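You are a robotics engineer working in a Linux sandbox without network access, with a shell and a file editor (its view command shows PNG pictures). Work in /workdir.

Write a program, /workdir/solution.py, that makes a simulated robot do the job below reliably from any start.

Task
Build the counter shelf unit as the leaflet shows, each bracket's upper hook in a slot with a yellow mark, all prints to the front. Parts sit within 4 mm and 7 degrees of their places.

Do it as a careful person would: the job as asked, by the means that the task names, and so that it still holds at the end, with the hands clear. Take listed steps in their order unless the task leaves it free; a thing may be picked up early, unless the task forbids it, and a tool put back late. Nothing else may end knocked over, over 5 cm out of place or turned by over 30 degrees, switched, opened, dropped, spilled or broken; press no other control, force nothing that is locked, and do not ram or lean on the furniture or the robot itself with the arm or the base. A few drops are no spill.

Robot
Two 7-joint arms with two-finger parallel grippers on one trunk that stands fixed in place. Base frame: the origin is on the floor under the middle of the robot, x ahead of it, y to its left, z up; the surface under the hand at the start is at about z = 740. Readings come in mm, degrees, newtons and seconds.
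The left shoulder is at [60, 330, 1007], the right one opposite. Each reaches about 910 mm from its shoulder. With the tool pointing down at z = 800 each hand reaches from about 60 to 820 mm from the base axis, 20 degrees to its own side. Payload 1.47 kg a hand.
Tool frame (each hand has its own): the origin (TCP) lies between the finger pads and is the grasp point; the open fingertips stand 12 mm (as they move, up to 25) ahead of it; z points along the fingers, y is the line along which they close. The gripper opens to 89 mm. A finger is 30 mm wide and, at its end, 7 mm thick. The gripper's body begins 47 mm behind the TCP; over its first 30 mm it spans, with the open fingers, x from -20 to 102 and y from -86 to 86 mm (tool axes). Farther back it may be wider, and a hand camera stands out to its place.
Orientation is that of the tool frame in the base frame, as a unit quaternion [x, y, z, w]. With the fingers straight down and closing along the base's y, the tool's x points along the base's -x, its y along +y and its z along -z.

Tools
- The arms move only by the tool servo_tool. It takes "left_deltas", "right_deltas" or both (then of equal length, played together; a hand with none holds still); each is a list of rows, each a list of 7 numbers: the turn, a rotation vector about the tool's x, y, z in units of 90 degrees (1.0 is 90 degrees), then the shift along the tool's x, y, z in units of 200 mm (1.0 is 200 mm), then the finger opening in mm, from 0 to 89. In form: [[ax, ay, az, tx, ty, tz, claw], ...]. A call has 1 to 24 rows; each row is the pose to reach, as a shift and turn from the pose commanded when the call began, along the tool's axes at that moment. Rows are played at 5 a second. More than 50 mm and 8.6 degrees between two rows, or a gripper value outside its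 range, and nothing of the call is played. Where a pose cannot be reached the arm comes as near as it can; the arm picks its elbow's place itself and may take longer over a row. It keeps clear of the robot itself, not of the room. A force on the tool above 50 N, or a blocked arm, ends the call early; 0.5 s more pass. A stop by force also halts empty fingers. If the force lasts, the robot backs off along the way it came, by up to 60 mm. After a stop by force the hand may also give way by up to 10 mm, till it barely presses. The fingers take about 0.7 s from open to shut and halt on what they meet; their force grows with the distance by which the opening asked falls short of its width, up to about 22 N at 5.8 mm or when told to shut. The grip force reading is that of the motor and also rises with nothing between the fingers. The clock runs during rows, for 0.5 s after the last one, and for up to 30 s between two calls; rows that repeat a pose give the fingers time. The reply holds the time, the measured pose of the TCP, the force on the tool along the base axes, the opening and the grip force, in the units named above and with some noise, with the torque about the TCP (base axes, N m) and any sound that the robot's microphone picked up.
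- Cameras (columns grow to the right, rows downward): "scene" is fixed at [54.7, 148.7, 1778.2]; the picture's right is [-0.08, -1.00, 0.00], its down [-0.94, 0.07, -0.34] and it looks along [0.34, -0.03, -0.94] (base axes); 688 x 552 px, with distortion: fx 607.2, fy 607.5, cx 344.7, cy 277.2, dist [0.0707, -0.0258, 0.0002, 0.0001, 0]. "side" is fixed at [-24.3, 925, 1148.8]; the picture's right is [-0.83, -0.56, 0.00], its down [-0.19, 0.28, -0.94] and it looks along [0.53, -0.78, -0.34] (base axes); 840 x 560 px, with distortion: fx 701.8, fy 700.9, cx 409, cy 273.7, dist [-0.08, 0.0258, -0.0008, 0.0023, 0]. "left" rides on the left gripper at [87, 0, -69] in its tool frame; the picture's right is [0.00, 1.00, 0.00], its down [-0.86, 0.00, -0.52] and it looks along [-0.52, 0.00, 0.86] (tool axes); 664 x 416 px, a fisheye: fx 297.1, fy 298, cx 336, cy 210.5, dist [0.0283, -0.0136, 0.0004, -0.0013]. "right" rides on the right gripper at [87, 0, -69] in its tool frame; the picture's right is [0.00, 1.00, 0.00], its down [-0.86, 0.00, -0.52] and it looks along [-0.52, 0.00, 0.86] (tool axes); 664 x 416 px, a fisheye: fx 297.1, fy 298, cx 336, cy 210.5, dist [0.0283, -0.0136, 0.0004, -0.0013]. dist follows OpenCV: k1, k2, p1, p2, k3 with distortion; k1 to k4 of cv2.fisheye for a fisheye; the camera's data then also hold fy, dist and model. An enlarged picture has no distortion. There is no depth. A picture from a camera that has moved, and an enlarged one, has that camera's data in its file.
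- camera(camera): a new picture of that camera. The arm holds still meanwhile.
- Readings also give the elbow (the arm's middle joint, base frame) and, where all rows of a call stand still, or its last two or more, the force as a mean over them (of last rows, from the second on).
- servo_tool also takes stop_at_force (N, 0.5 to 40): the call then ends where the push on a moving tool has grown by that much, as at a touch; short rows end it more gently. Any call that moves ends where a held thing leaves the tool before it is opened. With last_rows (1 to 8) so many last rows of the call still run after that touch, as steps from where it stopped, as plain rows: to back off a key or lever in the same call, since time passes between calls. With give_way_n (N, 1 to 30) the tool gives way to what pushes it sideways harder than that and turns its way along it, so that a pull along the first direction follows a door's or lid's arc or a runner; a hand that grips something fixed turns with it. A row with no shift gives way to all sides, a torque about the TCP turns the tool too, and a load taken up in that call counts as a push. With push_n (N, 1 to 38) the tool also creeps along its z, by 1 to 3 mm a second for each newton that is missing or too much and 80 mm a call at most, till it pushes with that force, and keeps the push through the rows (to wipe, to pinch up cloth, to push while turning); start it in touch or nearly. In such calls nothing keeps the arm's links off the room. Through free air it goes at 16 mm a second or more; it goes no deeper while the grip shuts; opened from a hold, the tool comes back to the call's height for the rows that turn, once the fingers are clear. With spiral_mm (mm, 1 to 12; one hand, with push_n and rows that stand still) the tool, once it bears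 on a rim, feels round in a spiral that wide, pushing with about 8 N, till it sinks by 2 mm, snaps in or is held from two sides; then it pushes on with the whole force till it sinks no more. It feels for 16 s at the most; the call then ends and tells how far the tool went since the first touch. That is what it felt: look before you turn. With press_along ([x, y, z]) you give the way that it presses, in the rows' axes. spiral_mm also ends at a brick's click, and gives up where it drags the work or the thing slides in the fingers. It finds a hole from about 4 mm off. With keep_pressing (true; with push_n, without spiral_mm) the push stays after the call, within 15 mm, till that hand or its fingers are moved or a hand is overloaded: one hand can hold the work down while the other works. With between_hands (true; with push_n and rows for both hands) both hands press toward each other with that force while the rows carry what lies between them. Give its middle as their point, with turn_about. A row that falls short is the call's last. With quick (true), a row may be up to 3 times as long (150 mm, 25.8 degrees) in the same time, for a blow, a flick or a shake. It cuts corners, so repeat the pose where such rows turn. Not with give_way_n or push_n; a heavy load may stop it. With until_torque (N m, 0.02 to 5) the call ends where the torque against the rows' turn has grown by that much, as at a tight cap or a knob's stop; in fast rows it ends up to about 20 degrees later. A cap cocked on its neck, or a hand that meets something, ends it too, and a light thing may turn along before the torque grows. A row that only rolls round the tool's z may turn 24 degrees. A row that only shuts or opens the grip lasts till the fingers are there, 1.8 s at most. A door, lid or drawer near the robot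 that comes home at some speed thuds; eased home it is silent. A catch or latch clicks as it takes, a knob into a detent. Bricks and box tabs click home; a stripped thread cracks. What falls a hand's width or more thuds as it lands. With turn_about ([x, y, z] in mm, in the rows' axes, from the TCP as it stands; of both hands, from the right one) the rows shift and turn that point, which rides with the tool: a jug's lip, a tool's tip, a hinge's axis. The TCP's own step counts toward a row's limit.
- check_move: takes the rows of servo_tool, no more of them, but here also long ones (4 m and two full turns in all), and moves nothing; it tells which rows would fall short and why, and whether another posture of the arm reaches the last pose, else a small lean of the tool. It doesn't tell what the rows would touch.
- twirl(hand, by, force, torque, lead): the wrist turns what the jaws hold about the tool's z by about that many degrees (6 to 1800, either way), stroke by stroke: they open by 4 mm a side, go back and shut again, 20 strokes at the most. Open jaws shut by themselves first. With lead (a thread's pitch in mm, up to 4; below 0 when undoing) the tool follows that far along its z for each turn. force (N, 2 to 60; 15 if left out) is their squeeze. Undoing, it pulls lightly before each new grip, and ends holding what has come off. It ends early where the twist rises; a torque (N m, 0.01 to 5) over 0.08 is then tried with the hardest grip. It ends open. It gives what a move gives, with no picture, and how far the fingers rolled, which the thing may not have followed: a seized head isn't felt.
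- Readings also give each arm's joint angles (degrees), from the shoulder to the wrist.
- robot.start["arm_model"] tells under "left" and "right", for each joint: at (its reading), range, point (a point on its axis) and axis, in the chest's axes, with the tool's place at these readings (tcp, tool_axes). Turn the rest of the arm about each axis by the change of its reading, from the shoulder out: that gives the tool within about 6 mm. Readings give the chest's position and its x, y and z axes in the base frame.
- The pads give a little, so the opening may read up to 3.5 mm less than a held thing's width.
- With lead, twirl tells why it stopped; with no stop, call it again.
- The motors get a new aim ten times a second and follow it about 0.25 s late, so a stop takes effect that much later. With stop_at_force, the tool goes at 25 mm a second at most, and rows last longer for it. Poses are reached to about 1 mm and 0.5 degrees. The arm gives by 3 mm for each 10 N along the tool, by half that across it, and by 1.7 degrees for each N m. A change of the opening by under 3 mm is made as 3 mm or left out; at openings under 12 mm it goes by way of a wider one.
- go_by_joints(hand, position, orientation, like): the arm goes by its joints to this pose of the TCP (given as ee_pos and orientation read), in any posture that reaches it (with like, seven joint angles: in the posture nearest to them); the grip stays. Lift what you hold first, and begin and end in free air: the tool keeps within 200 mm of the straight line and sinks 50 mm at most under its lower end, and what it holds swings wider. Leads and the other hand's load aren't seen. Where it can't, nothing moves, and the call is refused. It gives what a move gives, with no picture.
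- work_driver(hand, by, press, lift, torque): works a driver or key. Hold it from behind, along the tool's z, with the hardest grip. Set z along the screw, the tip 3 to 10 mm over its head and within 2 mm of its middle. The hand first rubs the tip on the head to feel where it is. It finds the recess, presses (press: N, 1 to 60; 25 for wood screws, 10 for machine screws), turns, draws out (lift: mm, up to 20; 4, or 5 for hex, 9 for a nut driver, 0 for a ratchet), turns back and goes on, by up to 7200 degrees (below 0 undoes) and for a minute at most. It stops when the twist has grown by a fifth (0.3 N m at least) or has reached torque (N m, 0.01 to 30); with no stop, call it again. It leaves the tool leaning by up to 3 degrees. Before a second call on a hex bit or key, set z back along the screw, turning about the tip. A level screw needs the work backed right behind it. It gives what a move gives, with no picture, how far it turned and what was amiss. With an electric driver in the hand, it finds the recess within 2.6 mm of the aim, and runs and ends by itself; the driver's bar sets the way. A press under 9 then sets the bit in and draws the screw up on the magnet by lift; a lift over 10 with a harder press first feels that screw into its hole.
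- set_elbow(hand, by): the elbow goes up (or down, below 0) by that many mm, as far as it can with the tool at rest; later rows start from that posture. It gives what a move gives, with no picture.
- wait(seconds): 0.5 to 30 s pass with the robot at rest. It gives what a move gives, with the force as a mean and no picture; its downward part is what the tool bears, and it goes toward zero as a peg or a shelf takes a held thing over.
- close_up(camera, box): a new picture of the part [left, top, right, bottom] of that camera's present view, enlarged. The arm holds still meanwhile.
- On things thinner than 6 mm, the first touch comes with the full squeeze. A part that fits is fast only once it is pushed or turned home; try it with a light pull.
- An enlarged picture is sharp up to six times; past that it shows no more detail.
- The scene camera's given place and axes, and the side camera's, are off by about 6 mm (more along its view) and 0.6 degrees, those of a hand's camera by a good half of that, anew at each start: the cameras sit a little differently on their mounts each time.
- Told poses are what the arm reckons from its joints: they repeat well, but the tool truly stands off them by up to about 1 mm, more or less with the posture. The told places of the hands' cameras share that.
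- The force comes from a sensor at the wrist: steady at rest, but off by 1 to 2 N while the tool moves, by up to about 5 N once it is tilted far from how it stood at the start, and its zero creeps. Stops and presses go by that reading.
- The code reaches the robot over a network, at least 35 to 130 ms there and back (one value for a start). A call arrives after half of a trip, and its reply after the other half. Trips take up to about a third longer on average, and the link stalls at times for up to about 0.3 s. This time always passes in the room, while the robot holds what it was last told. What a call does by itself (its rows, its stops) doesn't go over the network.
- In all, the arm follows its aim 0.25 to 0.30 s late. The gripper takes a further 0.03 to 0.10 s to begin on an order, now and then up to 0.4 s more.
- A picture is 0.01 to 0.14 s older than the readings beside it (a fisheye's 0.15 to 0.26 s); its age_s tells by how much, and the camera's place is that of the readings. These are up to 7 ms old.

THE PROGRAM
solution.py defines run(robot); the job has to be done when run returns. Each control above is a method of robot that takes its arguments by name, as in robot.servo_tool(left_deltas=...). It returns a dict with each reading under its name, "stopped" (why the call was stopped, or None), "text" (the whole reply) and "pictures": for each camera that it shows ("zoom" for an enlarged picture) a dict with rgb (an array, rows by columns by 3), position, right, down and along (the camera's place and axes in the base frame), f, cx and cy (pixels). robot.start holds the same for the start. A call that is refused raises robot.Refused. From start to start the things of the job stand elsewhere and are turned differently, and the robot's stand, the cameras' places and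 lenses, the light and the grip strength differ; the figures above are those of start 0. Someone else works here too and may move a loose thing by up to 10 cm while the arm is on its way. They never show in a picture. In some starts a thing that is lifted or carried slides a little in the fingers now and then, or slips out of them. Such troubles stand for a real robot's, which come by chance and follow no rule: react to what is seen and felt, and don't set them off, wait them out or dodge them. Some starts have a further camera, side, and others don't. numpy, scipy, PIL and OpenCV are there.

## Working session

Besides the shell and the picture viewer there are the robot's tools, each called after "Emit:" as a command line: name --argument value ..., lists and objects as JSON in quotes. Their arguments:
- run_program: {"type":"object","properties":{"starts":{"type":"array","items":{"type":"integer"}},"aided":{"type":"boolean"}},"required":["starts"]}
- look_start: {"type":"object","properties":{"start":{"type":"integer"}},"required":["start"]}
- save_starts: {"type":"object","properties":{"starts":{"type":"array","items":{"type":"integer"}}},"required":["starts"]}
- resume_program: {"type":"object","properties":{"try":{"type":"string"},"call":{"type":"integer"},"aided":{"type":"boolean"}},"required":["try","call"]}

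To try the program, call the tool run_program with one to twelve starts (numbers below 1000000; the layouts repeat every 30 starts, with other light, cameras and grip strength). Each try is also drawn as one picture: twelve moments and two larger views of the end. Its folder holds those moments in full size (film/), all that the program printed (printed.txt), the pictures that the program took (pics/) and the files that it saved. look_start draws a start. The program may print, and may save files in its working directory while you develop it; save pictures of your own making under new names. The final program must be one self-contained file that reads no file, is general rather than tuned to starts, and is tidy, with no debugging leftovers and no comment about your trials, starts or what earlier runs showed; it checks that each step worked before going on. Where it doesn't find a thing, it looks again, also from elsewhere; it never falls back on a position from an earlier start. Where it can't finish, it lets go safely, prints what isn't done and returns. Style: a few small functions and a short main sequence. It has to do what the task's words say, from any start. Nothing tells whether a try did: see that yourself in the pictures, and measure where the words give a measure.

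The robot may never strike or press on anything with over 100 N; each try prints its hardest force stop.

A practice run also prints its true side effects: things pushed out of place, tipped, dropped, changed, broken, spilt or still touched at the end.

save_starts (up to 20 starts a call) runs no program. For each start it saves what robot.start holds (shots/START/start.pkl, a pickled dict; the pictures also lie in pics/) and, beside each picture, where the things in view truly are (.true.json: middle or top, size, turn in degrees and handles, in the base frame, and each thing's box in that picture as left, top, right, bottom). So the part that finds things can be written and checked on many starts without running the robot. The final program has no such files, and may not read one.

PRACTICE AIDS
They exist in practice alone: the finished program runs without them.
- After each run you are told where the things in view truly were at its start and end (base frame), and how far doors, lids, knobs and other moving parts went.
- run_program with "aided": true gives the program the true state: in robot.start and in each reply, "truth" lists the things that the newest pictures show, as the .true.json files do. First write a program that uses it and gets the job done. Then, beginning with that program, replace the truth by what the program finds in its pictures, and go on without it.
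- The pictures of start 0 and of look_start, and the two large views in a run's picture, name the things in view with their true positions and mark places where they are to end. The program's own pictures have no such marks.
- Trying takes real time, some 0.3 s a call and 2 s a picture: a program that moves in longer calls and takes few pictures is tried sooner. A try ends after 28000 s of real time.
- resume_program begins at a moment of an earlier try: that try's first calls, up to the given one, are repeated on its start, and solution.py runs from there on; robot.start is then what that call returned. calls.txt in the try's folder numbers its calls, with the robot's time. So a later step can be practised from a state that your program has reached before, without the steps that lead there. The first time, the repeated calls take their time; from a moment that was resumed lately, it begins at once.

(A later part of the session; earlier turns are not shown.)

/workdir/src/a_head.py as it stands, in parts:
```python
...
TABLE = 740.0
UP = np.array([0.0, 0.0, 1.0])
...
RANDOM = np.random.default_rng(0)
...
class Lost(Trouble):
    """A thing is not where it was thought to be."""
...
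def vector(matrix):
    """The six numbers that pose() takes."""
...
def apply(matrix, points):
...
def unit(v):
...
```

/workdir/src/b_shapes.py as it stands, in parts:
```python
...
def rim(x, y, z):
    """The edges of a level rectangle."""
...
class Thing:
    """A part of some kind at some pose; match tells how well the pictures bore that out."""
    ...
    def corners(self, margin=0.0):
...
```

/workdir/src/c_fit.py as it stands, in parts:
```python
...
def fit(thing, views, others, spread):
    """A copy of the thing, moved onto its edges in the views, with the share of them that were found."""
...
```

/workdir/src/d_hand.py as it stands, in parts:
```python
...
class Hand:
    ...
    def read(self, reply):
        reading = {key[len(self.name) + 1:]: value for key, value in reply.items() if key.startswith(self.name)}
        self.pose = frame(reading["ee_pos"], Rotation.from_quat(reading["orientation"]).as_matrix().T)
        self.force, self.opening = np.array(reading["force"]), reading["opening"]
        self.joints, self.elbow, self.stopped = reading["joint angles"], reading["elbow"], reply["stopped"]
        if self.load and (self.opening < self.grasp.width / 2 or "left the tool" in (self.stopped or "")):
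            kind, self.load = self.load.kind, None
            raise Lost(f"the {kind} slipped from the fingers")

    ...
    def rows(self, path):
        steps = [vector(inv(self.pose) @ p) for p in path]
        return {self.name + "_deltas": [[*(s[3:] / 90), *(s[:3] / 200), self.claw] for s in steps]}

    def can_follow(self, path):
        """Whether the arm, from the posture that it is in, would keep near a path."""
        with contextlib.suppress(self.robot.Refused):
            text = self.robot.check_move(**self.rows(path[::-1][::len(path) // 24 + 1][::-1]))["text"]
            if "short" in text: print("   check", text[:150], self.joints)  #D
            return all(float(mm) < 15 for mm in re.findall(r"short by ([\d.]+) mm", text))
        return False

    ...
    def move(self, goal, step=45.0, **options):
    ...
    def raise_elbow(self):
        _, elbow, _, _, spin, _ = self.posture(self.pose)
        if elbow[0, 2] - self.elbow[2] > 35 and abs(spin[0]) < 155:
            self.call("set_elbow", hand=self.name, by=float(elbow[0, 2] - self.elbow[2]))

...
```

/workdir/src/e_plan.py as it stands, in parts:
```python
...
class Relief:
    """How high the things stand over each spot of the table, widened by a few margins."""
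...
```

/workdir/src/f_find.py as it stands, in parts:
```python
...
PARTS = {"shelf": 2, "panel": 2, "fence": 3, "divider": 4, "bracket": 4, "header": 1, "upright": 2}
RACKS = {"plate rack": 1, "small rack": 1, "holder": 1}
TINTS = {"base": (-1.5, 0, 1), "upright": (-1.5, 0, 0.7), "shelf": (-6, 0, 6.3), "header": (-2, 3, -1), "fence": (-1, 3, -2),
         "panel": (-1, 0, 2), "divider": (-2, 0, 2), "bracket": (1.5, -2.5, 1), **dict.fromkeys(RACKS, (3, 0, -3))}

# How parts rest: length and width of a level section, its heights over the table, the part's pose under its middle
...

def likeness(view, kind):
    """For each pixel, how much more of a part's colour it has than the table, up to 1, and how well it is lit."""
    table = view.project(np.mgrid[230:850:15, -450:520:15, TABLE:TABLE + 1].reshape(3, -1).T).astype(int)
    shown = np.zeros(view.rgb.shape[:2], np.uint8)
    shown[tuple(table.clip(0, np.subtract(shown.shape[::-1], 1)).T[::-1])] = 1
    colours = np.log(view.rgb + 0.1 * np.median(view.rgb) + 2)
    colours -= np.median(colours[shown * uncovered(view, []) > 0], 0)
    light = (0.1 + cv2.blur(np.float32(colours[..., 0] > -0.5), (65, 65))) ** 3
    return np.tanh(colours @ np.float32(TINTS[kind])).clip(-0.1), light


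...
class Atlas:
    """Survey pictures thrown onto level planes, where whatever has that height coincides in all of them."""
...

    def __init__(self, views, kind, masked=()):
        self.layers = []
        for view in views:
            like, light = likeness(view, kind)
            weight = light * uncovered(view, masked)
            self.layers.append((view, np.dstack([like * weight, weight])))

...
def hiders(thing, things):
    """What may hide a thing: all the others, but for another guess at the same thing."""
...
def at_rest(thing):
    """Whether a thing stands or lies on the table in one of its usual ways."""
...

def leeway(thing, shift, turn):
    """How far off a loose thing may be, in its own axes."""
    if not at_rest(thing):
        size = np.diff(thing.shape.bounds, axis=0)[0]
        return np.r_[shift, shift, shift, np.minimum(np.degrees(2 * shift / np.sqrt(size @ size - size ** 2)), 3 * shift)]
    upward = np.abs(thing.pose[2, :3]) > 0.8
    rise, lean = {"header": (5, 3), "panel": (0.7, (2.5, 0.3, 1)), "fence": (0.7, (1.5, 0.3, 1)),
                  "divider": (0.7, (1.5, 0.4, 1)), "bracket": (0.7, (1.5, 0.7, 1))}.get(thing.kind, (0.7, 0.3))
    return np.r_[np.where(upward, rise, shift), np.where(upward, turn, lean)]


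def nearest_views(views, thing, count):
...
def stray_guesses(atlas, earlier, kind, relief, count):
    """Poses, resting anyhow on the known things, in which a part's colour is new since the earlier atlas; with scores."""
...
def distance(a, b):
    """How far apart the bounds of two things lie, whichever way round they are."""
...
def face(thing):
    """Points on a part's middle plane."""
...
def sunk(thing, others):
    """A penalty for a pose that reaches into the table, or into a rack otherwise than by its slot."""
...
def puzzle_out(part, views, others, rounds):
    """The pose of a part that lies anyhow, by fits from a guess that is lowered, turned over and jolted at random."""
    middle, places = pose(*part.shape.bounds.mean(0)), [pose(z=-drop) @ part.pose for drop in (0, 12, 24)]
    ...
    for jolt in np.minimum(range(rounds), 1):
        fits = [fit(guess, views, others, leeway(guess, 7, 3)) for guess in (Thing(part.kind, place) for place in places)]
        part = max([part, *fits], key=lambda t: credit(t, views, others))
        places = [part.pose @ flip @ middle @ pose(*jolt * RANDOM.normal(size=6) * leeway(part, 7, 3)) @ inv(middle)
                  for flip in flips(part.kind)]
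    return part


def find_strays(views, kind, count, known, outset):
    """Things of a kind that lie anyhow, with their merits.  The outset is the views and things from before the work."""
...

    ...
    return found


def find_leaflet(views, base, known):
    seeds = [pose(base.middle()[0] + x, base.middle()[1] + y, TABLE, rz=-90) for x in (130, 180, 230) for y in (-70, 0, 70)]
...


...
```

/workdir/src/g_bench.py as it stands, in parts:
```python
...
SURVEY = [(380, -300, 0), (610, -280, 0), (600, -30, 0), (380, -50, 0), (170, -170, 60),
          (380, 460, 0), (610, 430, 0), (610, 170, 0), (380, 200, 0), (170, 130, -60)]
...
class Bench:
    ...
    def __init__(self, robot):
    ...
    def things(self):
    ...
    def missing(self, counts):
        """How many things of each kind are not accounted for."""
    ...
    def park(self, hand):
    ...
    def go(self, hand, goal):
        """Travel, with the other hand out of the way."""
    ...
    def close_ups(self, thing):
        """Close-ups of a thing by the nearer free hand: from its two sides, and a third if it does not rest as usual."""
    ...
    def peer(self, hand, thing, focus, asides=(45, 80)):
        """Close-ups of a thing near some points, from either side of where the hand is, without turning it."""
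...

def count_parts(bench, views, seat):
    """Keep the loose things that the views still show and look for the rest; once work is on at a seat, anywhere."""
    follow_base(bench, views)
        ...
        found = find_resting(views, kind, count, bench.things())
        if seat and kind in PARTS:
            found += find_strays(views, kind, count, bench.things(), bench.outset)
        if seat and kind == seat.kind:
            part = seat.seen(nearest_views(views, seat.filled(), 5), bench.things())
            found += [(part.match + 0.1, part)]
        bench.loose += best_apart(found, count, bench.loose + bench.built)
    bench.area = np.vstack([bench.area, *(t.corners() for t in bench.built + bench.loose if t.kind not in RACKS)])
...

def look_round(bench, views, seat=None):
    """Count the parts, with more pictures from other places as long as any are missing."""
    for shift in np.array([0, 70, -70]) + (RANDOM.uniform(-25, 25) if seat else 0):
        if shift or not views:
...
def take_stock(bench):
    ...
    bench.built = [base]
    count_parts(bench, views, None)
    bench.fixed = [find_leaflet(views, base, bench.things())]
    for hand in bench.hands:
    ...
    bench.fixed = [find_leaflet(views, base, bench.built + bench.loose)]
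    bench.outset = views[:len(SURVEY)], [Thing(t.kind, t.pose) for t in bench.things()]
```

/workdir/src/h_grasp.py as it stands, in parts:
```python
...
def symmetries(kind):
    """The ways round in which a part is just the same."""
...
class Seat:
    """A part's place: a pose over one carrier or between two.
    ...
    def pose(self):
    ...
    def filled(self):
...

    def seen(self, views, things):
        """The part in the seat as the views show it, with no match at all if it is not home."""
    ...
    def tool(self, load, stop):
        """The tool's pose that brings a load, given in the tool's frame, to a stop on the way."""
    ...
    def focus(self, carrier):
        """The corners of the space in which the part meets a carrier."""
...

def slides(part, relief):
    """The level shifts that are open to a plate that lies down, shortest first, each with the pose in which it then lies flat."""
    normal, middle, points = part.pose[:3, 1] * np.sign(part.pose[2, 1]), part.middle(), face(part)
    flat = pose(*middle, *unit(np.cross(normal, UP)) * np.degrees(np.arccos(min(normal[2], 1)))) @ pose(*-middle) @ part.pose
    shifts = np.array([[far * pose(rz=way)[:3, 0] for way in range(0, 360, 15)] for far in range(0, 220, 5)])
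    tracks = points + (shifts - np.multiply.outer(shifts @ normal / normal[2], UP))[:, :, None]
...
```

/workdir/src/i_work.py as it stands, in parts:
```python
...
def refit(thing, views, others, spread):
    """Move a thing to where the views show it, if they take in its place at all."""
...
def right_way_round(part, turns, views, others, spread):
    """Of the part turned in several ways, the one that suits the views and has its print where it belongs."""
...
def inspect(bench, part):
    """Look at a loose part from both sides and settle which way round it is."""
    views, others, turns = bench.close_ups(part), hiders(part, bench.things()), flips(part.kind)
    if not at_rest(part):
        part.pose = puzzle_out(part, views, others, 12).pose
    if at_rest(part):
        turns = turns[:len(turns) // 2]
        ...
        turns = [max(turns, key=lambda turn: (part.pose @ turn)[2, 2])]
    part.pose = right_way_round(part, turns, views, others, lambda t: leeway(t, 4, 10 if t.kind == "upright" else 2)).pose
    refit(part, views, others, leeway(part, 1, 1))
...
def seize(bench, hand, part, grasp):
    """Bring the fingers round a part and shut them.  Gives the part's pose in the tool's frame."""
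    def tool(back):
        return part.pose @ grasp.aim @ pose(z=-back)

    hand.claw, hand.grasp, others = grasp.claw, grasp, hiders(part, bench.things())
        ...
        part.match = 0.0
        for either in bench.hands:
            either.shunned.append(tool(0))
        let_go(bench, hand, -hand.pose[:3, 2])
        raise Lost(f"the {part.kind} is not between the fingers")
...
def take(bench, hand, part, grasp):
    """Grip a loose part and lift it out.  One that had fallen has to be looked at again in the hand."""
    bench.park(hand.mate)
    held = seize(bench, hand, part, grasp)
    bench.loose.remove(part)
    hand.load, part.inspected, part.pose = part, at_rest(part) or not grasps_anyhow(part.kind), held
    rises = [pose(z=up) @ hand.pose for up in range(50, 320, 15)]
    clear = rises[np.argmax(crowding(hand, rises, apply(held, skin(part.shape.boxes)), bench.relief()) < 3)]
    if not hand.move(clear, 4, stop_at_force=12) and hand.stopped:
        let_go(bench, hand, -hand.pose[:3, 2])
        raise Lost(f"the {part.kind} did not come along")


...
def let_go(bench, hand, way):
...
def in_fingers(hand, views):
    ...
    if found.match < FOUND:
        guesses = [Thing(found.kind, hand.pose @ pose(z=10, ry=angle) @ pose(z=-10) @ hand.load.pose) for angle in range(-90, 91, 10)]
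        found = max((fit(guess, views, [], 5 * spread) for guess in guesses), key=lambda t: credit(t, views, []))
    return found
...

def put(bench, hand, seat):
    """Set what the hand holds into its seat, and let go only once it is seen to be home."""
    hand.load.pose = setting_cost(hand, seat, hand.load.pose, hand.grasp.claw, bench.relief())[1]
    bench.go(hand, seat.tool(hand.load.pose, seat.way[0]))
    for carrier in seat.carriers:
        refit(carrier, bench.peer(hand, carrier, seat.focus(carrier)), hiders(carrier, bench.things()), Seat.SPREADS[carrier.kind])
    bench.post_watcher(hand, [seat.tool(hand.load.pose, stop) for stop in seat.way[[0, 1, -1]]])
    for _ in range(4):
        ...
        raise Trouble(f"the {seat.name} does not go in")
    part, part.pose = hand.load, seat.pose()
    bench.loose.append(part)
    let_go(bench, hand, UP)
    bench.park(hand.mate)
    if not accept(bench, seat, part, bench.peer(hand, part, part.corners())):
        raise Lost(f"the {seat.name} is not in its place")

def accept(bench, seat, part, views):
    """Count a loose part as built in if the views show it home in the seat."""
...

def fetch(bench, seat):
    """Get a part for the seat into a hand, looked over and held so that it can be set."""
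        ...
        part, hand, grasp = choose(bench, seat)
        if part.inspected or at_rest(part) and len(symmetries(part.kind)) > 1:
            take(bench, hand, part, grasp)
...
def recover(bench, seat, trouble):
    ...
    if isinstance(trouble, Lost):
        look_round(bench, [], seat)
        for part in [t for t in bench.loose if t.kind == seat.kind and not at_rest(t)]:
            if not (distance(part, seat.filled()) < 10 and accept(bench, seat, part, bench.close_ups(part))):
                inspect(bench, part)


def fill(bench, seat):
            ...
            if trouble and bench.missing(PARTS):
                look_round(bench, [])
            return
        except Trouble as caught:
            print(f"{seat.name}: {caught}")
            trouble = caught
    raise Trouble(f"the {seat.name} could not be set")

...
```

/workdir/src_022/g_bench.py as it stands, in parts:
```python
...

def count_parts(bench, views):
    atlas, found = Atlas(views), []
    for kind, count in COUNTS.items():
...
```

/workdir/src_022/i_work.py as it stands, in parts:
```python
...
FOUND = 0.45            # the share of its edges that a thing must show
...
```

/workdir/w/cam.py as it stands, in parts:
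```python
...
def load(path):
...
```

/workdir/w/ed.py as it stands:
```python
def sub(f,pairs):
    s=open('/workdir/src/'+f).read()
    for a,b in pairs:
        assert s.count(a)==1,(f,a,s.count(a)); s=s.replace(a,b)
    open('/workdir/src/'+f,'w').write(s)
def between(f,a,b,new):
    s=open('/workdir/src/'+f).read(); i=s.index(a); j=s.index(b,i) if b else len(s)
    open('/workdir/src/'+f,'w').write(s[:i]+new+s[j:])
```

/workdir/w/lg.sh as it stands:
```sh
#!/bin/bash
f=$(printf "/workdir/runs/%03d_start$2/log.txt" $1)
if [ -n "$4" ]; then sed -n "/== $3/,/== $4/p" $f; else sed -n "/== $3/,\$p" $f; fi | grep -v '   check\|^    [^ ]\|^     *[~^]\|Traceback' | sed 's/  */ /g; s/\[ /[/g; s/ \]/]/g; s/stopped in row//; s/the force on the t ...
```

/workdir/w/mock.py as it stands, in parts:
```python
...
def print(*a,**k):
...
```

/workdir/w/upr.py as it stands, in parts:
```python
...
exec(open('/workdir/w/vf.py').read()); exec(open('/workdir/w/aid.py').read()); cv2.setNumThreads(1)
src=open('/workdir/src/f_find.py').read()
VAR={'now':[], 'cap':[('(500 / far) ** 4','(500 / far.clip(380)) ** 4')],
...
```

View /workdir/pics/a.png

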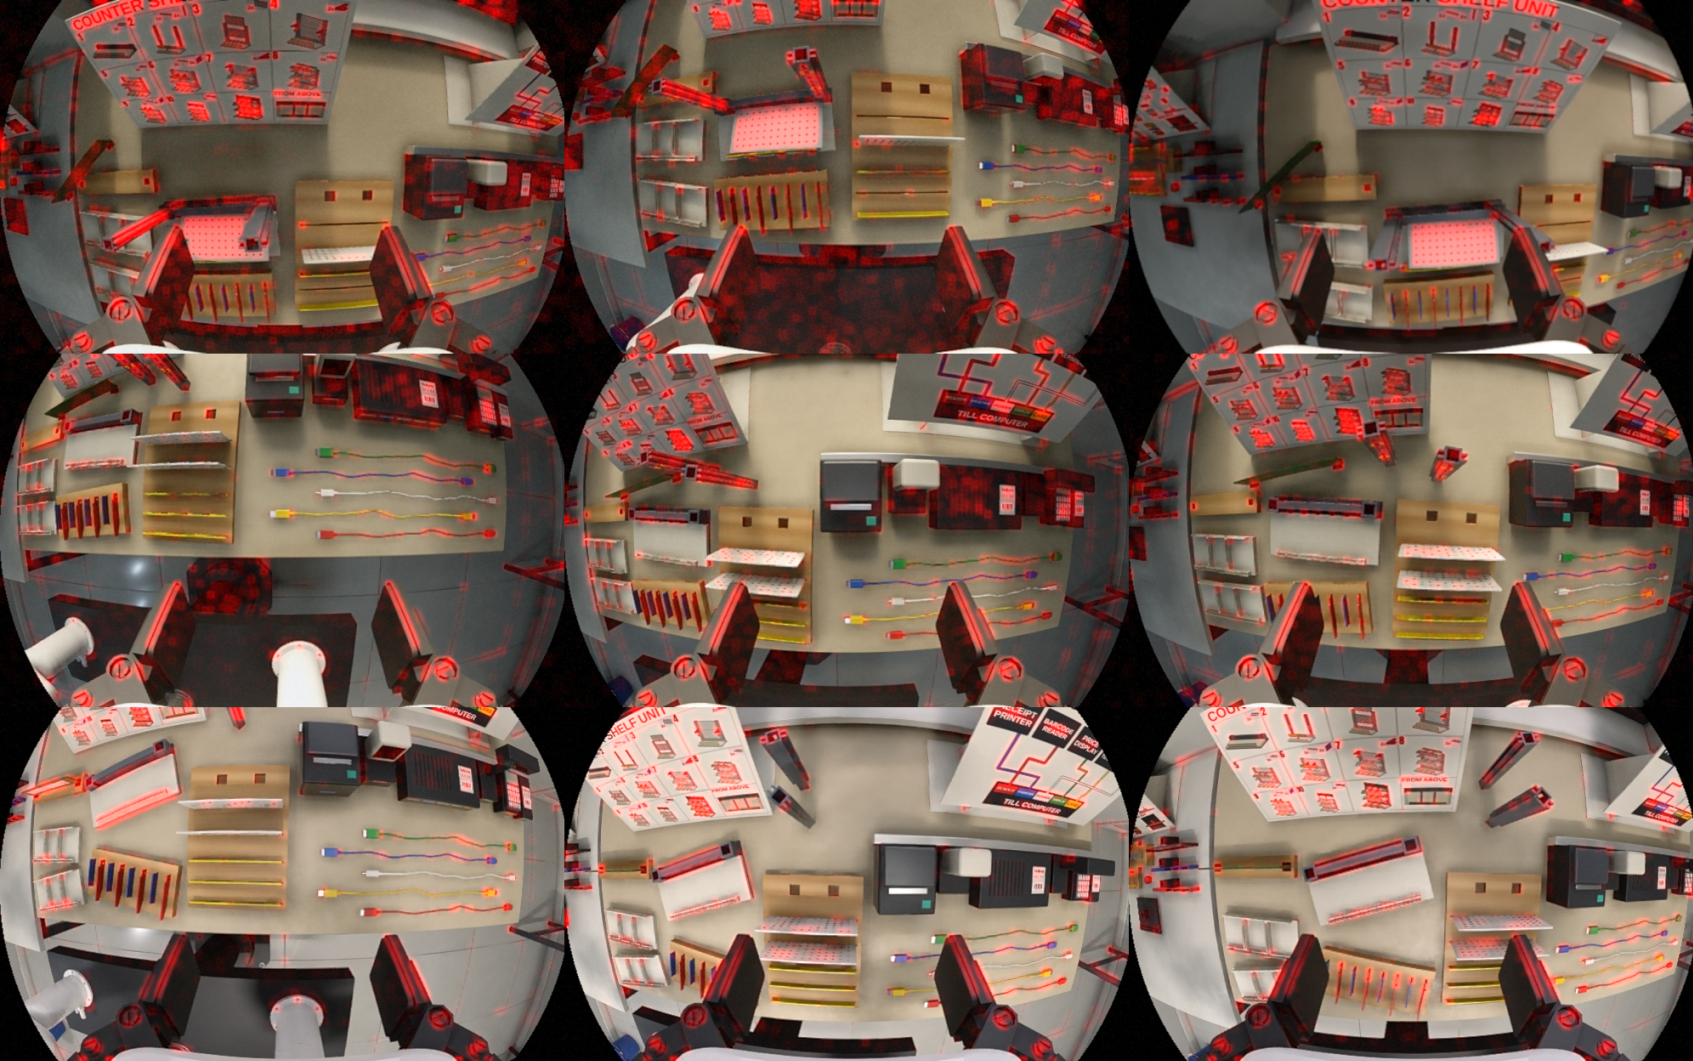

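```bash
cd /workdir && w/lg.sh 39 230 "upper panel" | grep -v "^\[(" | cut -c1-150 | grep -v stray | head -32; python3 w/vf.py 39 230 | tail -12
```

```text
== upper panel call 1048 t 1546.7 cpu 493
 plan left 55.5 [-40.07 0. 108.49 180. 0. 0.] 23 5.9166556643697925
 fit panel 0.25 [0.46 1.83 -0.05 -2.87 0.06 2.16] v [178, 179]
upper panel: the panel is not where it was
 gone panel 0.3632866340104919 0.5241803841272366
 fit seated panel 0.39 [-0.32 -0.65 3.35 -0.35 -0.13 -0.13] v [188, 183, 187, 186, 189]
 plan left 30.2 [0. 0. 84.49 180. 0. 0.] 23 0.0
 fit panel 0.31 [-1.02 -1.35 -0.38 1.24 -0.01 -0.06] v [190, 191]
upper panel: the panel is not where it was
 gone panel 0.43634662901047094 1.2190029560850253
 fit seated panel 0.42 [-2.75 -0.58 3.53 -0.74 -0.16 0.03] v [200, 199, 195, 197, 201]
 fit seated panel 0.31 [-0.27 -0.22 -0.07 0.51 -0.23 -0.18] v [202, 203, 204]
 inspect panel [(0.43, 0.0)]
 fit panel 0.43 [-0.01 0. -0.01 -0.01 0. 0.] v [205, 206, 207]
upper panel: the place of the upper panel is out of reach
upper panel: the place of the upper panel is out of reach
upper panel: the place of the upper panel is out of reach
upper panel: the place of the upper panel is out of reach
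upper panel: the place of the upper panel is out of reach
upper panel: the place of the upper panel is out of reach
upper panel: the place of the upper panel is out of reach
upper panel: the place of the upper panel is out of reach
upper panel: the place of the upper panel is out of reach
upper panel: the place of the upper panel is out of reach
Not done, as the upper panel could not be set. Still to be set: 2 x shelf, 1 x panel, 2 x fence, 4 x divider, 4 x bracket, 1 x header.
calls 1207 sim 1907.0 real 3427 cpu 706
62 lower panel ref upright 0.71 [144]
63 lower panel held panel 0.70 [144]
64 lower panel ref upright 0.57 [145]
65 lower panel ref upright 0.68 [145]
66 lower panel held panel 0.87 [145]
67 lower panel seated panel 0.78 [146, 147]
68 upper panel  panel 0.25 [178, 179]
69 upper panel seated panel 0.39 [188, 183, 187, 186, 189]
70 upper panel  panel 0.31 [190, 191]
71 upper panel seated panel 0.42 [200, 199, 195, 197, 201]
72 upper panel seated panel 0.31 [202, 203, 204]
73 upper panel  panel 0.43 [205, 206, 207]
```

```bash
cd /workdir && python3 - <<'E'
import glob,re,collections
D=collections.defaultdict(list); S=collections.defaultdict(list)
for d in sorted(glob.glob('/workdir/runs/03[3-9]_start*')):
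    L=open(d+'/log.txt').read().split('\n')
    for a,b in zip(L,L[1:]):
        if a.startswith('  inspect') and b.startswith('  fit  '):
            w=b.split(); n=b.split('v [')[1].count(',')+1
            (D if n==3 else S)[w[1]].append((float(w[2]),d[-3:]))
for k,v in D.items(): print('stray',k,' '.join('%d'%(100*x)+('(%s)'%s if x<.53 else '') for x,s in sorted(v)))
for k,v in S.items(): print('rest',k,len(v),' '.join('%d'%(100*x) for x,s in sorted(v)[:14]))
E
```

```text
stray shelf 55 56 56 57 59 64 68
stray header 41(175) 41(175) 42(175) 43(175) 43(175) 44(175) 45(175) 45(175) 48(150) 51(150) 52(150) 52(150) 53 53 54 56 57 59 60 62 63 68
stray bracket 30(211) 32(210) 33(190) 38(200) 47(182) 50(172) 51(172) 52(177) 57 59 63 63 63 64 65 66 67 67 67 67 68 68 68 68 68 68 68 69 69 69 70 70 70 70 70 71 71 74
stray fence 49(230) 49(230) 50(213) 59 60 60 61 61 62 64 64 64 64 64 65 66 66 66 66 67 67 67 67 68 68 68 69 69 70 70 70 71 71 71 71 71 71 71 71 71 71 72 72 72 73 73 73 73 74 74 75 75 77 79 81
stray upright 56 56 57 59 59 62 63
stray divider 40(224) 43(224) 47(190) 49(190) 51(190) 51(224) 53 53 53 54 61 64 65 66 66 66 67 67 68 68 68 68 68 69 69 70 70 71 72 74 74 75 75 76 77
stray panel 43(230) 56 60 60 61 62 64 65 65 65 67 67 67 68 68 69 70 70 71 72 72 73 73 73 73 74 75 76 76
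rest upright 65 55 57 57 60 61 61 61 62 62 62 62 62 64 64
rest fence 84 12 40 61 62 64 65 67 67 70 71 71 71 72 72
rest bracket 124 14 19 30 30 31 31 31 32 32 33 37 44 44 48
rest shelf 58 46 52 56 56 57 57 59 59 60 60 60 61 61 61
rest header 16 59 60 60 61 61 62 62 62 64 65 66 69 69 71
```

```bash
cd /workdir && cat runs/03[3-9]_*/log.txt | grep "^[a-z][a-z ]*: " | grep -v "made to fall" | sed 's/^[a-z ]*: //; s/lower \|upper \|left \|right \|bottom //g' | cut -c1-60 | sort | uniq -c | sort -rn | head -50; grep -l "not in its place" runs/03[3-9]_*/log.txt
```

```text
     22 no bracket is within reach
     19 the fence is not between the fingers
     18 the place of the panel is out of reach
     17 the divider is not where it was
     16 the bracket is not where it was
     15 no panel is within reach
     14 the fingers did not get round the fence
     14 no fence is within reach
     12 no free path
     10 the upis not to be seen in the fingers
     10 the fingers did not get round the divider
      9 the upis not where it was
      9 the shelf is not where it was
      8 the header is not where it was
      8 the bracket slipped from the fingers
      8 the bracket is not to be seen in the fingers
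      8 no header is within reach
      8 no divider is within reach
      6 the shelf slipped from the fingers
      6 the fence slipped from the fingers
      4 the fingers did not get round the bracket
      4 the divider is not between the fingers
      3 the panel slipped from the fingers
      3 the panel is not where it was
      3 the fence is not where it was
      2 the upslipped from the fingers
      2 the panel has slid too far in the fingers
      2 the panel does not go in
      2 the divider slipped from the fingers
      2 the divider is not to be seen in the fingers
      2 the arm cannot get there
      1 the robot refused: 413.0142611270635 is not a number from -4
      1 the fingers did not get round the header
      1 the fence has slid too far in the fingers
      1 the divider has slid too far in the fingers
      1 the bracket is not between the fingers
      1 the bracket does not go in
```

```bash
cd /workdir && python3 w/lv.py 39:211:271,272,273 39:205:330,331,332 2>&1 | tail -3; w/lg.sh 39 211 "upper right bracket" | grep -v "^\[(" | cut -c1-170 | grep -v stray | head -34; python3 w/vf.py 39 211 | grep "upper right b" | head -12
```

```text
== upper right bracket call 1675 t 2473.2 cpu 517
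 plan right 30.8 [-43.57 -0. 7.7 -0. -170. -0.] 16 0.0
 inspect bracket [(0.76, 0.0), (0.35, 0.0)]
 fit bracket 0.76 [0.01 0.01 -0.04 0.01 0.03 0.01] v [240, 241]
 plan right 30.8 [-43.57 -0. 7.7 -0. -170. -0.] 16 0.0
 fit bracket 0.71 [0.33 0.85 0.91 -0.01 0.27 0.16] v [242, 243]
 fit bracket 0.72 [-0.08 0.06 0.05 -0.26 -0.03 -0.07] v [244]
 gripped 3.0 [0.2 -0.6 0.1] [0.26 -0. -0.2 -0. -0.26 0.]
 DROP bracket ('carry', 8) [398. 224. 994.]
upper right bracket: the bracket was made to fall
 fit seated bracket 0.25 [-0.72 -2.3 0.42 -1.28 0.12 3.21] v [253, 252, 248, 250, 254]
 inspect bracket [(0.64, 0.0), (0.27, 0.0), (0.51, 0.0), (0.29, 0.0)]
 fit bracket 0.63 [0. -0. -0.01 -0.01 0.01 -0.] v [255, 256, 257]
 slide 12.8 ('left', array([397.55, 254.7 , 780.35, 102.65, 121.85, -22.76]), array([0., 50., 0.]), array([428.67, 260.62, 741.5 , -75.01, 59.49, -59.49]))
 [1779] stop:  17 (left hand): F
 slid [0.05 49. -12.05] [-0.6 -2.5 3.3]
 inspect bracket [(0.31, 0.0), (0.22, 0.0), (0.28, 0.0), (0.2, 0.0)]
 fit bracket 0.30 [0.02 -0. -0. 0. 0.07 -0.01] v [258, 259, 260]
upper right bracket: the bracket is not where it was
 gone bracket 0.2843875640170704 5.671726681697071
 fit seated bracket 0.28 [1.89 -1.16 0.25 1.27 0.85 4.78] v [269, 268, 264, 270, 266]
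 inspect bracket [(0.7, 0.0), (0.26, 0.0), (0.53, 0.0), (0.29, 0.0)]
 fit bracket 0.70 [0. 0. -0. 0.01 0. 0.] v [271, 272, 273]
 slide inf None
 slide inf None
 slide inf None
upper right bracket: no bracket is within reach
 inspect bracket [(0.68, 0.0), (0.25, 0.0), (0.5, 0.0), (0.37, 0.0)]
 fit bracket 0.68 [0. -0. 0.01 -0. -0.01 -0.] v [284, 285, 286]
 slide inf None
 slide inf None
 slide inf None
upper right bracket: no bracket is within reach
 inspect bracket [(0.68, 0.0), (0.26, 0.0), (0.5, 0.0), (0.35, 0.0)]
186 upper right bracket  bracket 0.76 [240, 241]
187 upper right bracket  bracket 0.71 [242, 243]
188 upper right bracket  bracket 0.72 [244]
189 upper right bracket seated bracket 0.25 [253, 252, 248, 250, 254]
190 upper right bracket  bracket 0.63 [255, 256, 257]
191 upper right bracket  bracket 0.30 [258, 259, 260]
192 upper right bracket seated bracket 0.28 [269, 268, 264, 270, 266]
193 upper right bracket  bracket 0.70 [271, 272, 273]
194 upper right bracket  bracket 0.68 [284, 285, 286]
195 upper right bracket  bracket 0.68 [297, 298, 299]
196 upper right bracket  bracket 0.67 [310, 311, 312]
197 upper right bracket  bracket 0.70 [323, 324, 325]
```

View /workdir/pics/a.png

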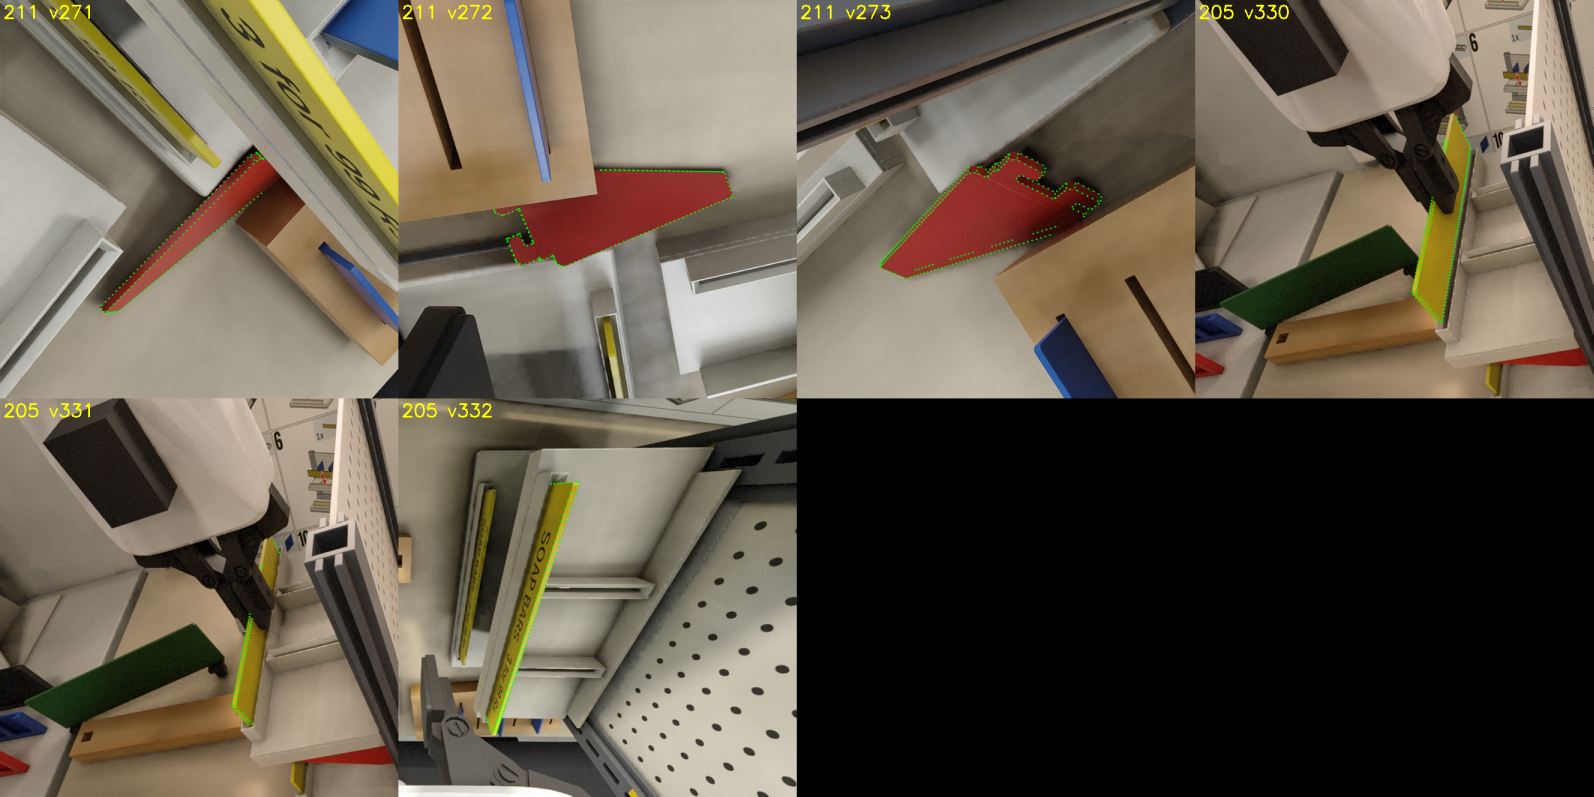

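```bash
cd /workdir && cp -r src old/src_039b 2>/dev/null; cat > /tmp/e1.py <<'E'
exec(open('/workdir/w/ed.py').read())
sub('d_hand.py',[
('''        steps = [vector(inv(self.pose) @ p) for p in path]
''','''        steps = [vector(inv(self.pose) @ p) for p in path]
        for last, step in zip(steps, steps[1:]):
            if norm(step[3:] - last[3:]) > 180:
                step[3:] *= 1 - 360 / norm(step[3:])
'''),
('''        if self.load and (self.opening < self.grasp.width / 2 or "left the tool" in (self.stopped or "")):''',
 '''        if self.load and self.opening < self.grasp.width / 2:'''),
('by=float(elbow[0, 2] - self.elbow[2]))','by=float(min(elbow[0, 2] - self.elbow[2], 400)))'),
('''            if "short" in text: print("   check", text[:150], self.joints)  #D
''','''            if any(float(mm) >= 15 for mm in re.findall(r"short by ([\\d.]+) mm", text)): print("   check", text[:150], self.joints)  #D
'''),
])
E
python3 /tmp/e1.py; grep -h -A2 "left the tool" runs/039_start205/log.txt | cut -c1-200; sed -n 200,212p runs/039_start205/log.txt | cut -c1-160; grep -h "   check" runs/039_start2*/log.txt | sed 's/\[.*//' | cut -c1-160 | sort | uniq -c | sort -rn | head -8
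```

```text
   [457] stop: stopped in row 13 (left hand): the held thing left the tool; the commanded pose 
upper panel: the panel slipped from the fingers
   stray panel 0.40 0.52 [ 490. -149.  805.] [ 489. -144.  796.]
--
   [816] stop: stopped in row 4 (right hand): the held thing left the tool; the commanded pose 
lower right bracket: the bracket slipped from the fingers
   gone bracket 0.255859026458596 4.134234503106102
 slide -2.3 None
 slide -2.3 None
 slide -2.3 None
 plan right 11.8 [ -6.41   0.    15.08 177.27   0.   -31.26] 23 5.9166556643697925
  fit  bracket 0.72 [ 0.72  0.85 -1.42  0.09  0.17 -0.01] v [126, 127]
  fit  bracket 0.72 [-0.03 -0.21 -0.1   0.09 -0.04  0.05] v [128]
  gripped 7.2 [0.1 0.3 3.1] [-0.55 -0.    1.85 -0.   -0.13 -0.  ]
   [816] stop: stopped in row 4 (right hand): the held thing left the tool; the commanded pose 
lower right bracket: the bracket slipped from the fingers
   gone bracket 0.255859026458596 4.134234503106102
   stray bracket 0.08 0.41 [700.  85. 863.] [709.  83. 866.]
   stray bracket 0.08 0.49 [688. 153. 822.] [698. 160. 804.]
   stray bracket 0.07 0.43 [701.  78. 891.] [708.  82. 877.]
      6    check left hand would fall short: row 14, 15, 16, 17 (row 14: the arm would meet the robot's body; short by 18.0 mm and 143.0 degrees; another posture of th 
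      5    check right hand would fall short: row 14, 15, 16 (row 14: joint 7 at its end (1 is at the shoulder); short by 2.0 mm and 16.0 degrees; another posture of t 
      4    check right hand would fall short: row 14 (row 14: the arm would meet the robot's body; short by 3.0 mm and 102.0 degrees; another posture of the arm reache 
      3    check right hand would fall short: row 14, 15, 16, 17 (row 14: joint 7 at its end (1 is at the shoulder); short by 20.0 mm and 148.0 degrees; another postur 
      3    check right hand would fall short: row 14 (row 14: the arm would meet the robot's body; short by 5.0 mm and 101.0 degrees; another posture of the arm reache 
      3    check right hand would fall short: row 13, 14, 15 (row 13: the arm would meet the robot's body; short by 9.0 mm and 52.0 degrees; another posture of the arm 
      3    check left hand would fall short: row 13, 14, 15 (row 13: joint 7 at its end (1 is at the shoulder); short by 13.0 mm and 150.0 degrees; another posture of  
      2    check right hand would fall short: row 17, 18 (row 17: the arm would meet the robot's body; short by 21.0 mm and 2.0 degrees; no clear posture reaches the l 
```

```bash
cd /workdir && cat > /tmp/e2.py <<'E'
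exec(open('/workdir/w/ed.py').read())
sub('f_find.py',[
('''"bracket": (1.5, -2.5, 1), **dict.fromkeys(RACKS, (3, 0, -3))}
''','''"bracket": (1.5, -2.5, 1), **dict.fromkeys(RACKS, (3, 0, -3)),
         "deep blue": (-0.5, -2.5, 2.8)}
ON_WHITE = {"panel": "holes", "divider": "deep blue"}      # what tells these parts from the pale ones that they may fall onto
'''),
('''def likeness(view, kind):
    """For each pixel, how much more of a part's colour it has than the table, up to 1, and how well it is lit."""''',
'''def likeness(view, cue):
    """For each pixel, how much more of a tint, or of small holes, it shows than the table, up to 1; and how well it is lit."""'''),
('''    return np.tanh(colours @ np.float32(TINTS[kind])).clip(-0.1), light
''','''    return np.tanh(250 * holes(colours.mean(-1)) if cue == "holes" else colours @ np.float32(TINTS[cue])).clip(-0.1), light


def holes(grey):
    """How densely a picture is strewn with dark dots on a pale ground."""
    ways = [way for way in itertools.product((-1, 0, 1), repeat=2) if any(way)]
    ground = np.max([np.min([np.roll(grey, np.multiply(way, far), (0, 1)) for way in ways], 0) for far in (2, 3)], 0)
    dots = (ground - grey - 0.02).clip(0, 0.1) * (ground > -0.4)
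    return cv2.morphologyEx(cv2.GaussianBlur(dots, (0, 0), 3), cv2.MORPH_OPEN, np.ones((7, 7)))
'''),
('''    def __init__(self, views, kind, masked=()):
        self.layers = []
        for view in views:
            like, light = likeness(view, kind)''','''    def __init__(self, views, cue, masked=()):
        self.layers = []
        for view in views:
            like, light = likeness(view, cue)'''),
('''def leeway(thing, shift, turn):
    """How far off a loose thing may be, in its own axes."""
    if not at_rest(thing):
        size = np.diff(thing.shape.bounds, axis=0)[0]
        return np.r_[shift, shift, shift, np.minimum(np.degrees(2 * shift / np.sqrt(size @ size - size ** 2)), 3 * shift)]
''','''def scope(thing, shift):
    """How far off a thing may be that lies anyhow, in its own axes."""
    size = np.diff(thing.shape.bounds, axis=0)[0]
    return np.r_[shift, shift, shift, np.minimum(np.degrees(2 * shift / np.sqrt(size @ size - size ** 2)), 3 * shift)]


def leeway(thing, shift, turn):
    """How far off a loose thing may be, in its own axes."""
    if not at_rest(thing):
        return scope(thing, shift)
'''),
('''        fits = [fit(guess, views, others, leeway(guess, 7, 3)) for guess in (Thing(part.kind, place) for place in places)]
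''','''        fits = [fit(Thing(part.kind, place), views, others, scope(part, 7)) for place in places]
'''),
('''RANDOM.normal(size=6) * leeway(part, 7, 3))''','''RANDOM.normal(size=6) * scope(part, 7))'''),
])
between('f_find.py','def find_strays','def find_leaflet','''def find_strays(views, kind, cue, count, known, outset):
    """Things of a kind that lie anyhow and show a cue, with their merits.  The outset is the views and things from before the work."""
    def alike(other):
        return other in (kind, "leaflet") or cue == kind and unit(np.array(TINTS[other])) @ unit(np.array(TINTS[kind])) > 0.7

    atlases = [Atlas(pictures, cue, [t for t in things if alike(t.kind)]) for pictures, things in ((views, known), outset)]
    relief, found = Relief(known, apply(pose(550, 100), rim(450, 800, 0))[:, 0], TABLE, None), []
    for score, guess in stray_guesses(*atlases, kind, relief, count + 7):
        if score > 0.2:
            thing = puzzle_out(guess, nearest_views(views, guess, 5), known, 2)
            found.append((thing.match + 0.6 * score - 0.13 - sunk(thing, known), thing))
            print("   stray", kind, cue, "%.2f %.2f" % (score, thing.match), guess.middle().round(), thing.middle().round())  #D
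    return found


''')
sub('g_bench.py',[
('''def count_parts(bench, views, seat):
    """Keep the loose things that the views still show and look for the rest; once work is on at a seat, anywhere."""''',
'''def count_parts(bench, views):
    """Keep the loose things that the views still show and look for the rest; once the work is on, in any position."""'''),
('''        if seat and kind in PARTS:
            found += find_strays(views, kind, count, bench.things(), bench.outset)
        if seat and kind == seat.kind:
            part = seat.seen(nearest_views(views, seat.filled(), 5), bench.things())
            found += [(part.match + 0.1, part)]
''','''        for cue in sorted({kind, ON_WHITE.get(kind, kind)}) if bench.outset and kind in PARTS else ():
            found += find_strays(views, kind, cue, count, bench.things(), bench.outset)
'''),
('''def look_round(bench, views, seat=None):''','''def look_round(bench, views):'''),
('''(RANDOM.uniform(-25, 25) if seat else 0)''','''(RANDOM.uniform(-25, 25) if bench.outset else 0)'''),
('''        count_parts(bench, views, seat)
''','''        count_parts(bench, views)
'''),
('''    count_parts(bench, views, None)
''','''    count_parts(bench, views)
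'''),
('''    bench.outset = views[:len(SURVEY)]''','''    for part in bench.loose:
        part.inspected = len(symmetries(part.kind)) > 1
    bench.outset = views[:len(SURVEY)]'''),
])
sub('h_grasp.py',[
('''def slides(part, relief):''','''def levelled(part):
    """The pose of a plate that lies down, once it is turned level about its middle."""
    normal, middle = part.pose[:3, 1] * np.sign(part.pose[2, 1]), part.middle()
    return pose(*middle, *unit(np.cross(normal, UP)) * np.degrees(np.arccos(min(normal[2], 1)))) @ pose(*-middle) @ part.pose


def slides(part, relief):'''),
('''    normal, middle, points = part.pose[:3, 1] * np.sign(part.pose[2, 1]), part.middle(), face(part)
    flat = pose(*middle, *unit(np.cross(normal, UP)) * np.degrees(np.arccos(min(normal[2], 1)))) @ pose(*-middle) @ part.pose
''','''    normal, middle, points, flat = part.pose[:3, 1], part.middle(), face(part), levelled(part)
'''),
])
sub('i_work.py',[
('''    if not at_rest(part):
        part.pose = puzzle_out(part, views, others, 12).pose
''','''    if not at_rest(part) or right_way_round(part, turns[:len(turns) // 2], views, others, rough).match < FOUND + 0.08:
        part.pose = puzzle_out(part, views, others, 12).pose
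'''),
('''    views, others, turns = bench.close_ups(part)''','''    def rough(guess):
        return leeway(guess, 4, 10 if guess.kind == "upright" else 2)

    views, others, turns = bench.close_ups(part)'''),
('''lambda t: leeway(t, 4, 10 if t.kind == "upright" else 2)).pose''','''rough).pose'''),
('''        return part.pose @ grasp.aim @ pose(z=-back)
''','''        return (levelled(part) if abs(part.pose[2, 1]) > 0.997 else part.pose) @ grasp.aim @ pose(z=-back)
'''),
('''        for either in bench.hands:
            either.shunned.append(tool(0))
''','''        hand.mate.shunned.append(tool(0))
'''),
('''    bench.park(hand.mate)
    held = seize(bench, hand, part, grasp)
    bench.loose.remove(part)
''','''    bench.park(hand.mate)
    hand.shunned.append(part.pose @ grasp.aim)
    held, start = seize(bench, hand, part, grasp), hand.pose
    bench.loose.remove(part)
'''),
('''    if not hand.move(clear, 4, stop_at_force=12) and hand.stopped:
        let_go(bench, hand, -hand.pose[:3, 2])
        raise Lost(f"the {part.kind} did not come along")
''','''    if not hand.move(clear, 4, stop_at_force=12) and hand.stopped or grasp.width + 2.2 < hand.opening < 9:
        hand.move(start, 4, stop_at_force=5)
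        let_go(bench, hand, -hand.pose[:3, 2])
        raise Lost(f"the {part.kind} did not come free")
    hand.shunned.pop()
'''),
('''        guesses = [Thing(found.kind, hand.pose @ pose(z=10, ry=angle) @ pose(z=-10) @ hand.load.pose) for angle in range(-90, 91, 10)]
''','''        swings = [pose(z=10, ry=angle) for angle in range(-90, 91, 10)] + [pose(z=10, rx=angle) for angle in range(-45, 46, 10)]
        guesses = [Thing(found.kind, hand.pose @ swing @ pose(z=-10) @ hand.load.pose) for swing in swings]
'''),
('''def put(bench, hand, seat):''','''def present(bench, hand, seat):
    """Bring the load before its seat and measure the carriers anew: past the load or, failing that, with the other hand."""
    bench.go(hand, seat.tool(hand.load.pose, seat.way[0]))
    for carrier in seat.carriers:
        others, spread = hiders(carrier, bench.things()), Seat.SPREADS[carrier.kind]
        views = bench.peer(hand, carrier, seat.focus(carrier))
        hidden = 0 < fit(carrier, views, others, spread).match < FOUND
        refit(carrier, bench.close_ups(carrier) if hidden else views, others, spread)
        if hidden:
            bench.go(hand, seat.tool(hand.load.pose, seat.way[0]))


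def put(bench, hand, seat):'''),
('''    bench.go(hand, seat.tool(hand.load.pose, seat.way[0]))
    for carrier in seat.carriers:
        refit(carrier, bench.peer(hand, carrier, seat.focus(carrier)), hiders(carrier, bench.things()), Seat.SPREADS[carrier.kind])
''','''    present(bench, hand, seat)
'''),
('''    part, part.pose = hand.load, seat.pose()
''','''    part, part.pose, part.match = hand.load, seat.pose(), 0.0
'''),
('''    if not accept(bench, seat, part, bench.peer(hand, part, part.corners())):''','''    if not accept(bench, seat, bench.peer(hand, part, part.corners())):'''),
('''        if part.inspected or at_rest(part) and len(symmetries(part.kind)) > 1:''','''        if part.inspected:'''),
('''        look_round(bench, [], seat)
        for part in [t for t in bench.loose if t.kind == seat.kind and not at_rest(t)]:
            if not (distance(part, seat.filled()) < 10 and accept(bench, seat, part, bench.close_ups(part))):
                inspect(bench, part)
''','''        look_round(bench, [])
        if not seat.part and (seat.kind in bench.missing(PARTS) or any(map(seat.holds, bench.loose))):
            accept(bench, seat, bench.close_ups(seat.filled()))
        for part in [t for t in bench.loose if t.kind == seat.kind and not at_rest(t)]:
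            inspect(bench, part)
'''),
])
between('i_work.py','def accept','def fetch','''def accept(bench, seat, views):
    """Count a seat as filled if the views show a part home in it."""
    found = seat.seen(views, [t for t in bench.things() if not seat.holds(t)])
    if found.match > FOUND:
        found.marks = next((t.marks for t in bench.loose if seat.holds(t)), found.marks)
        bench.loose = [t for t in bench.loose if not seat.holds(t)]
        bench.built.append(found)
        seat.part = found
    return seat.part is not None


''')
sub('h_grasp.py',[
('''    def seen(self, views, things):''','''    def holds(self, thing):
        return thing.kind == self.kind and distance(thing, self.filled()) < 12

    def seen(self, views, things):'''),
])
E
python3 /tmp/e2.py && python3 w/names.py; ./b.sh dev
```

```text
unused globals []
unused def __getattr__
2110 solution.py
```

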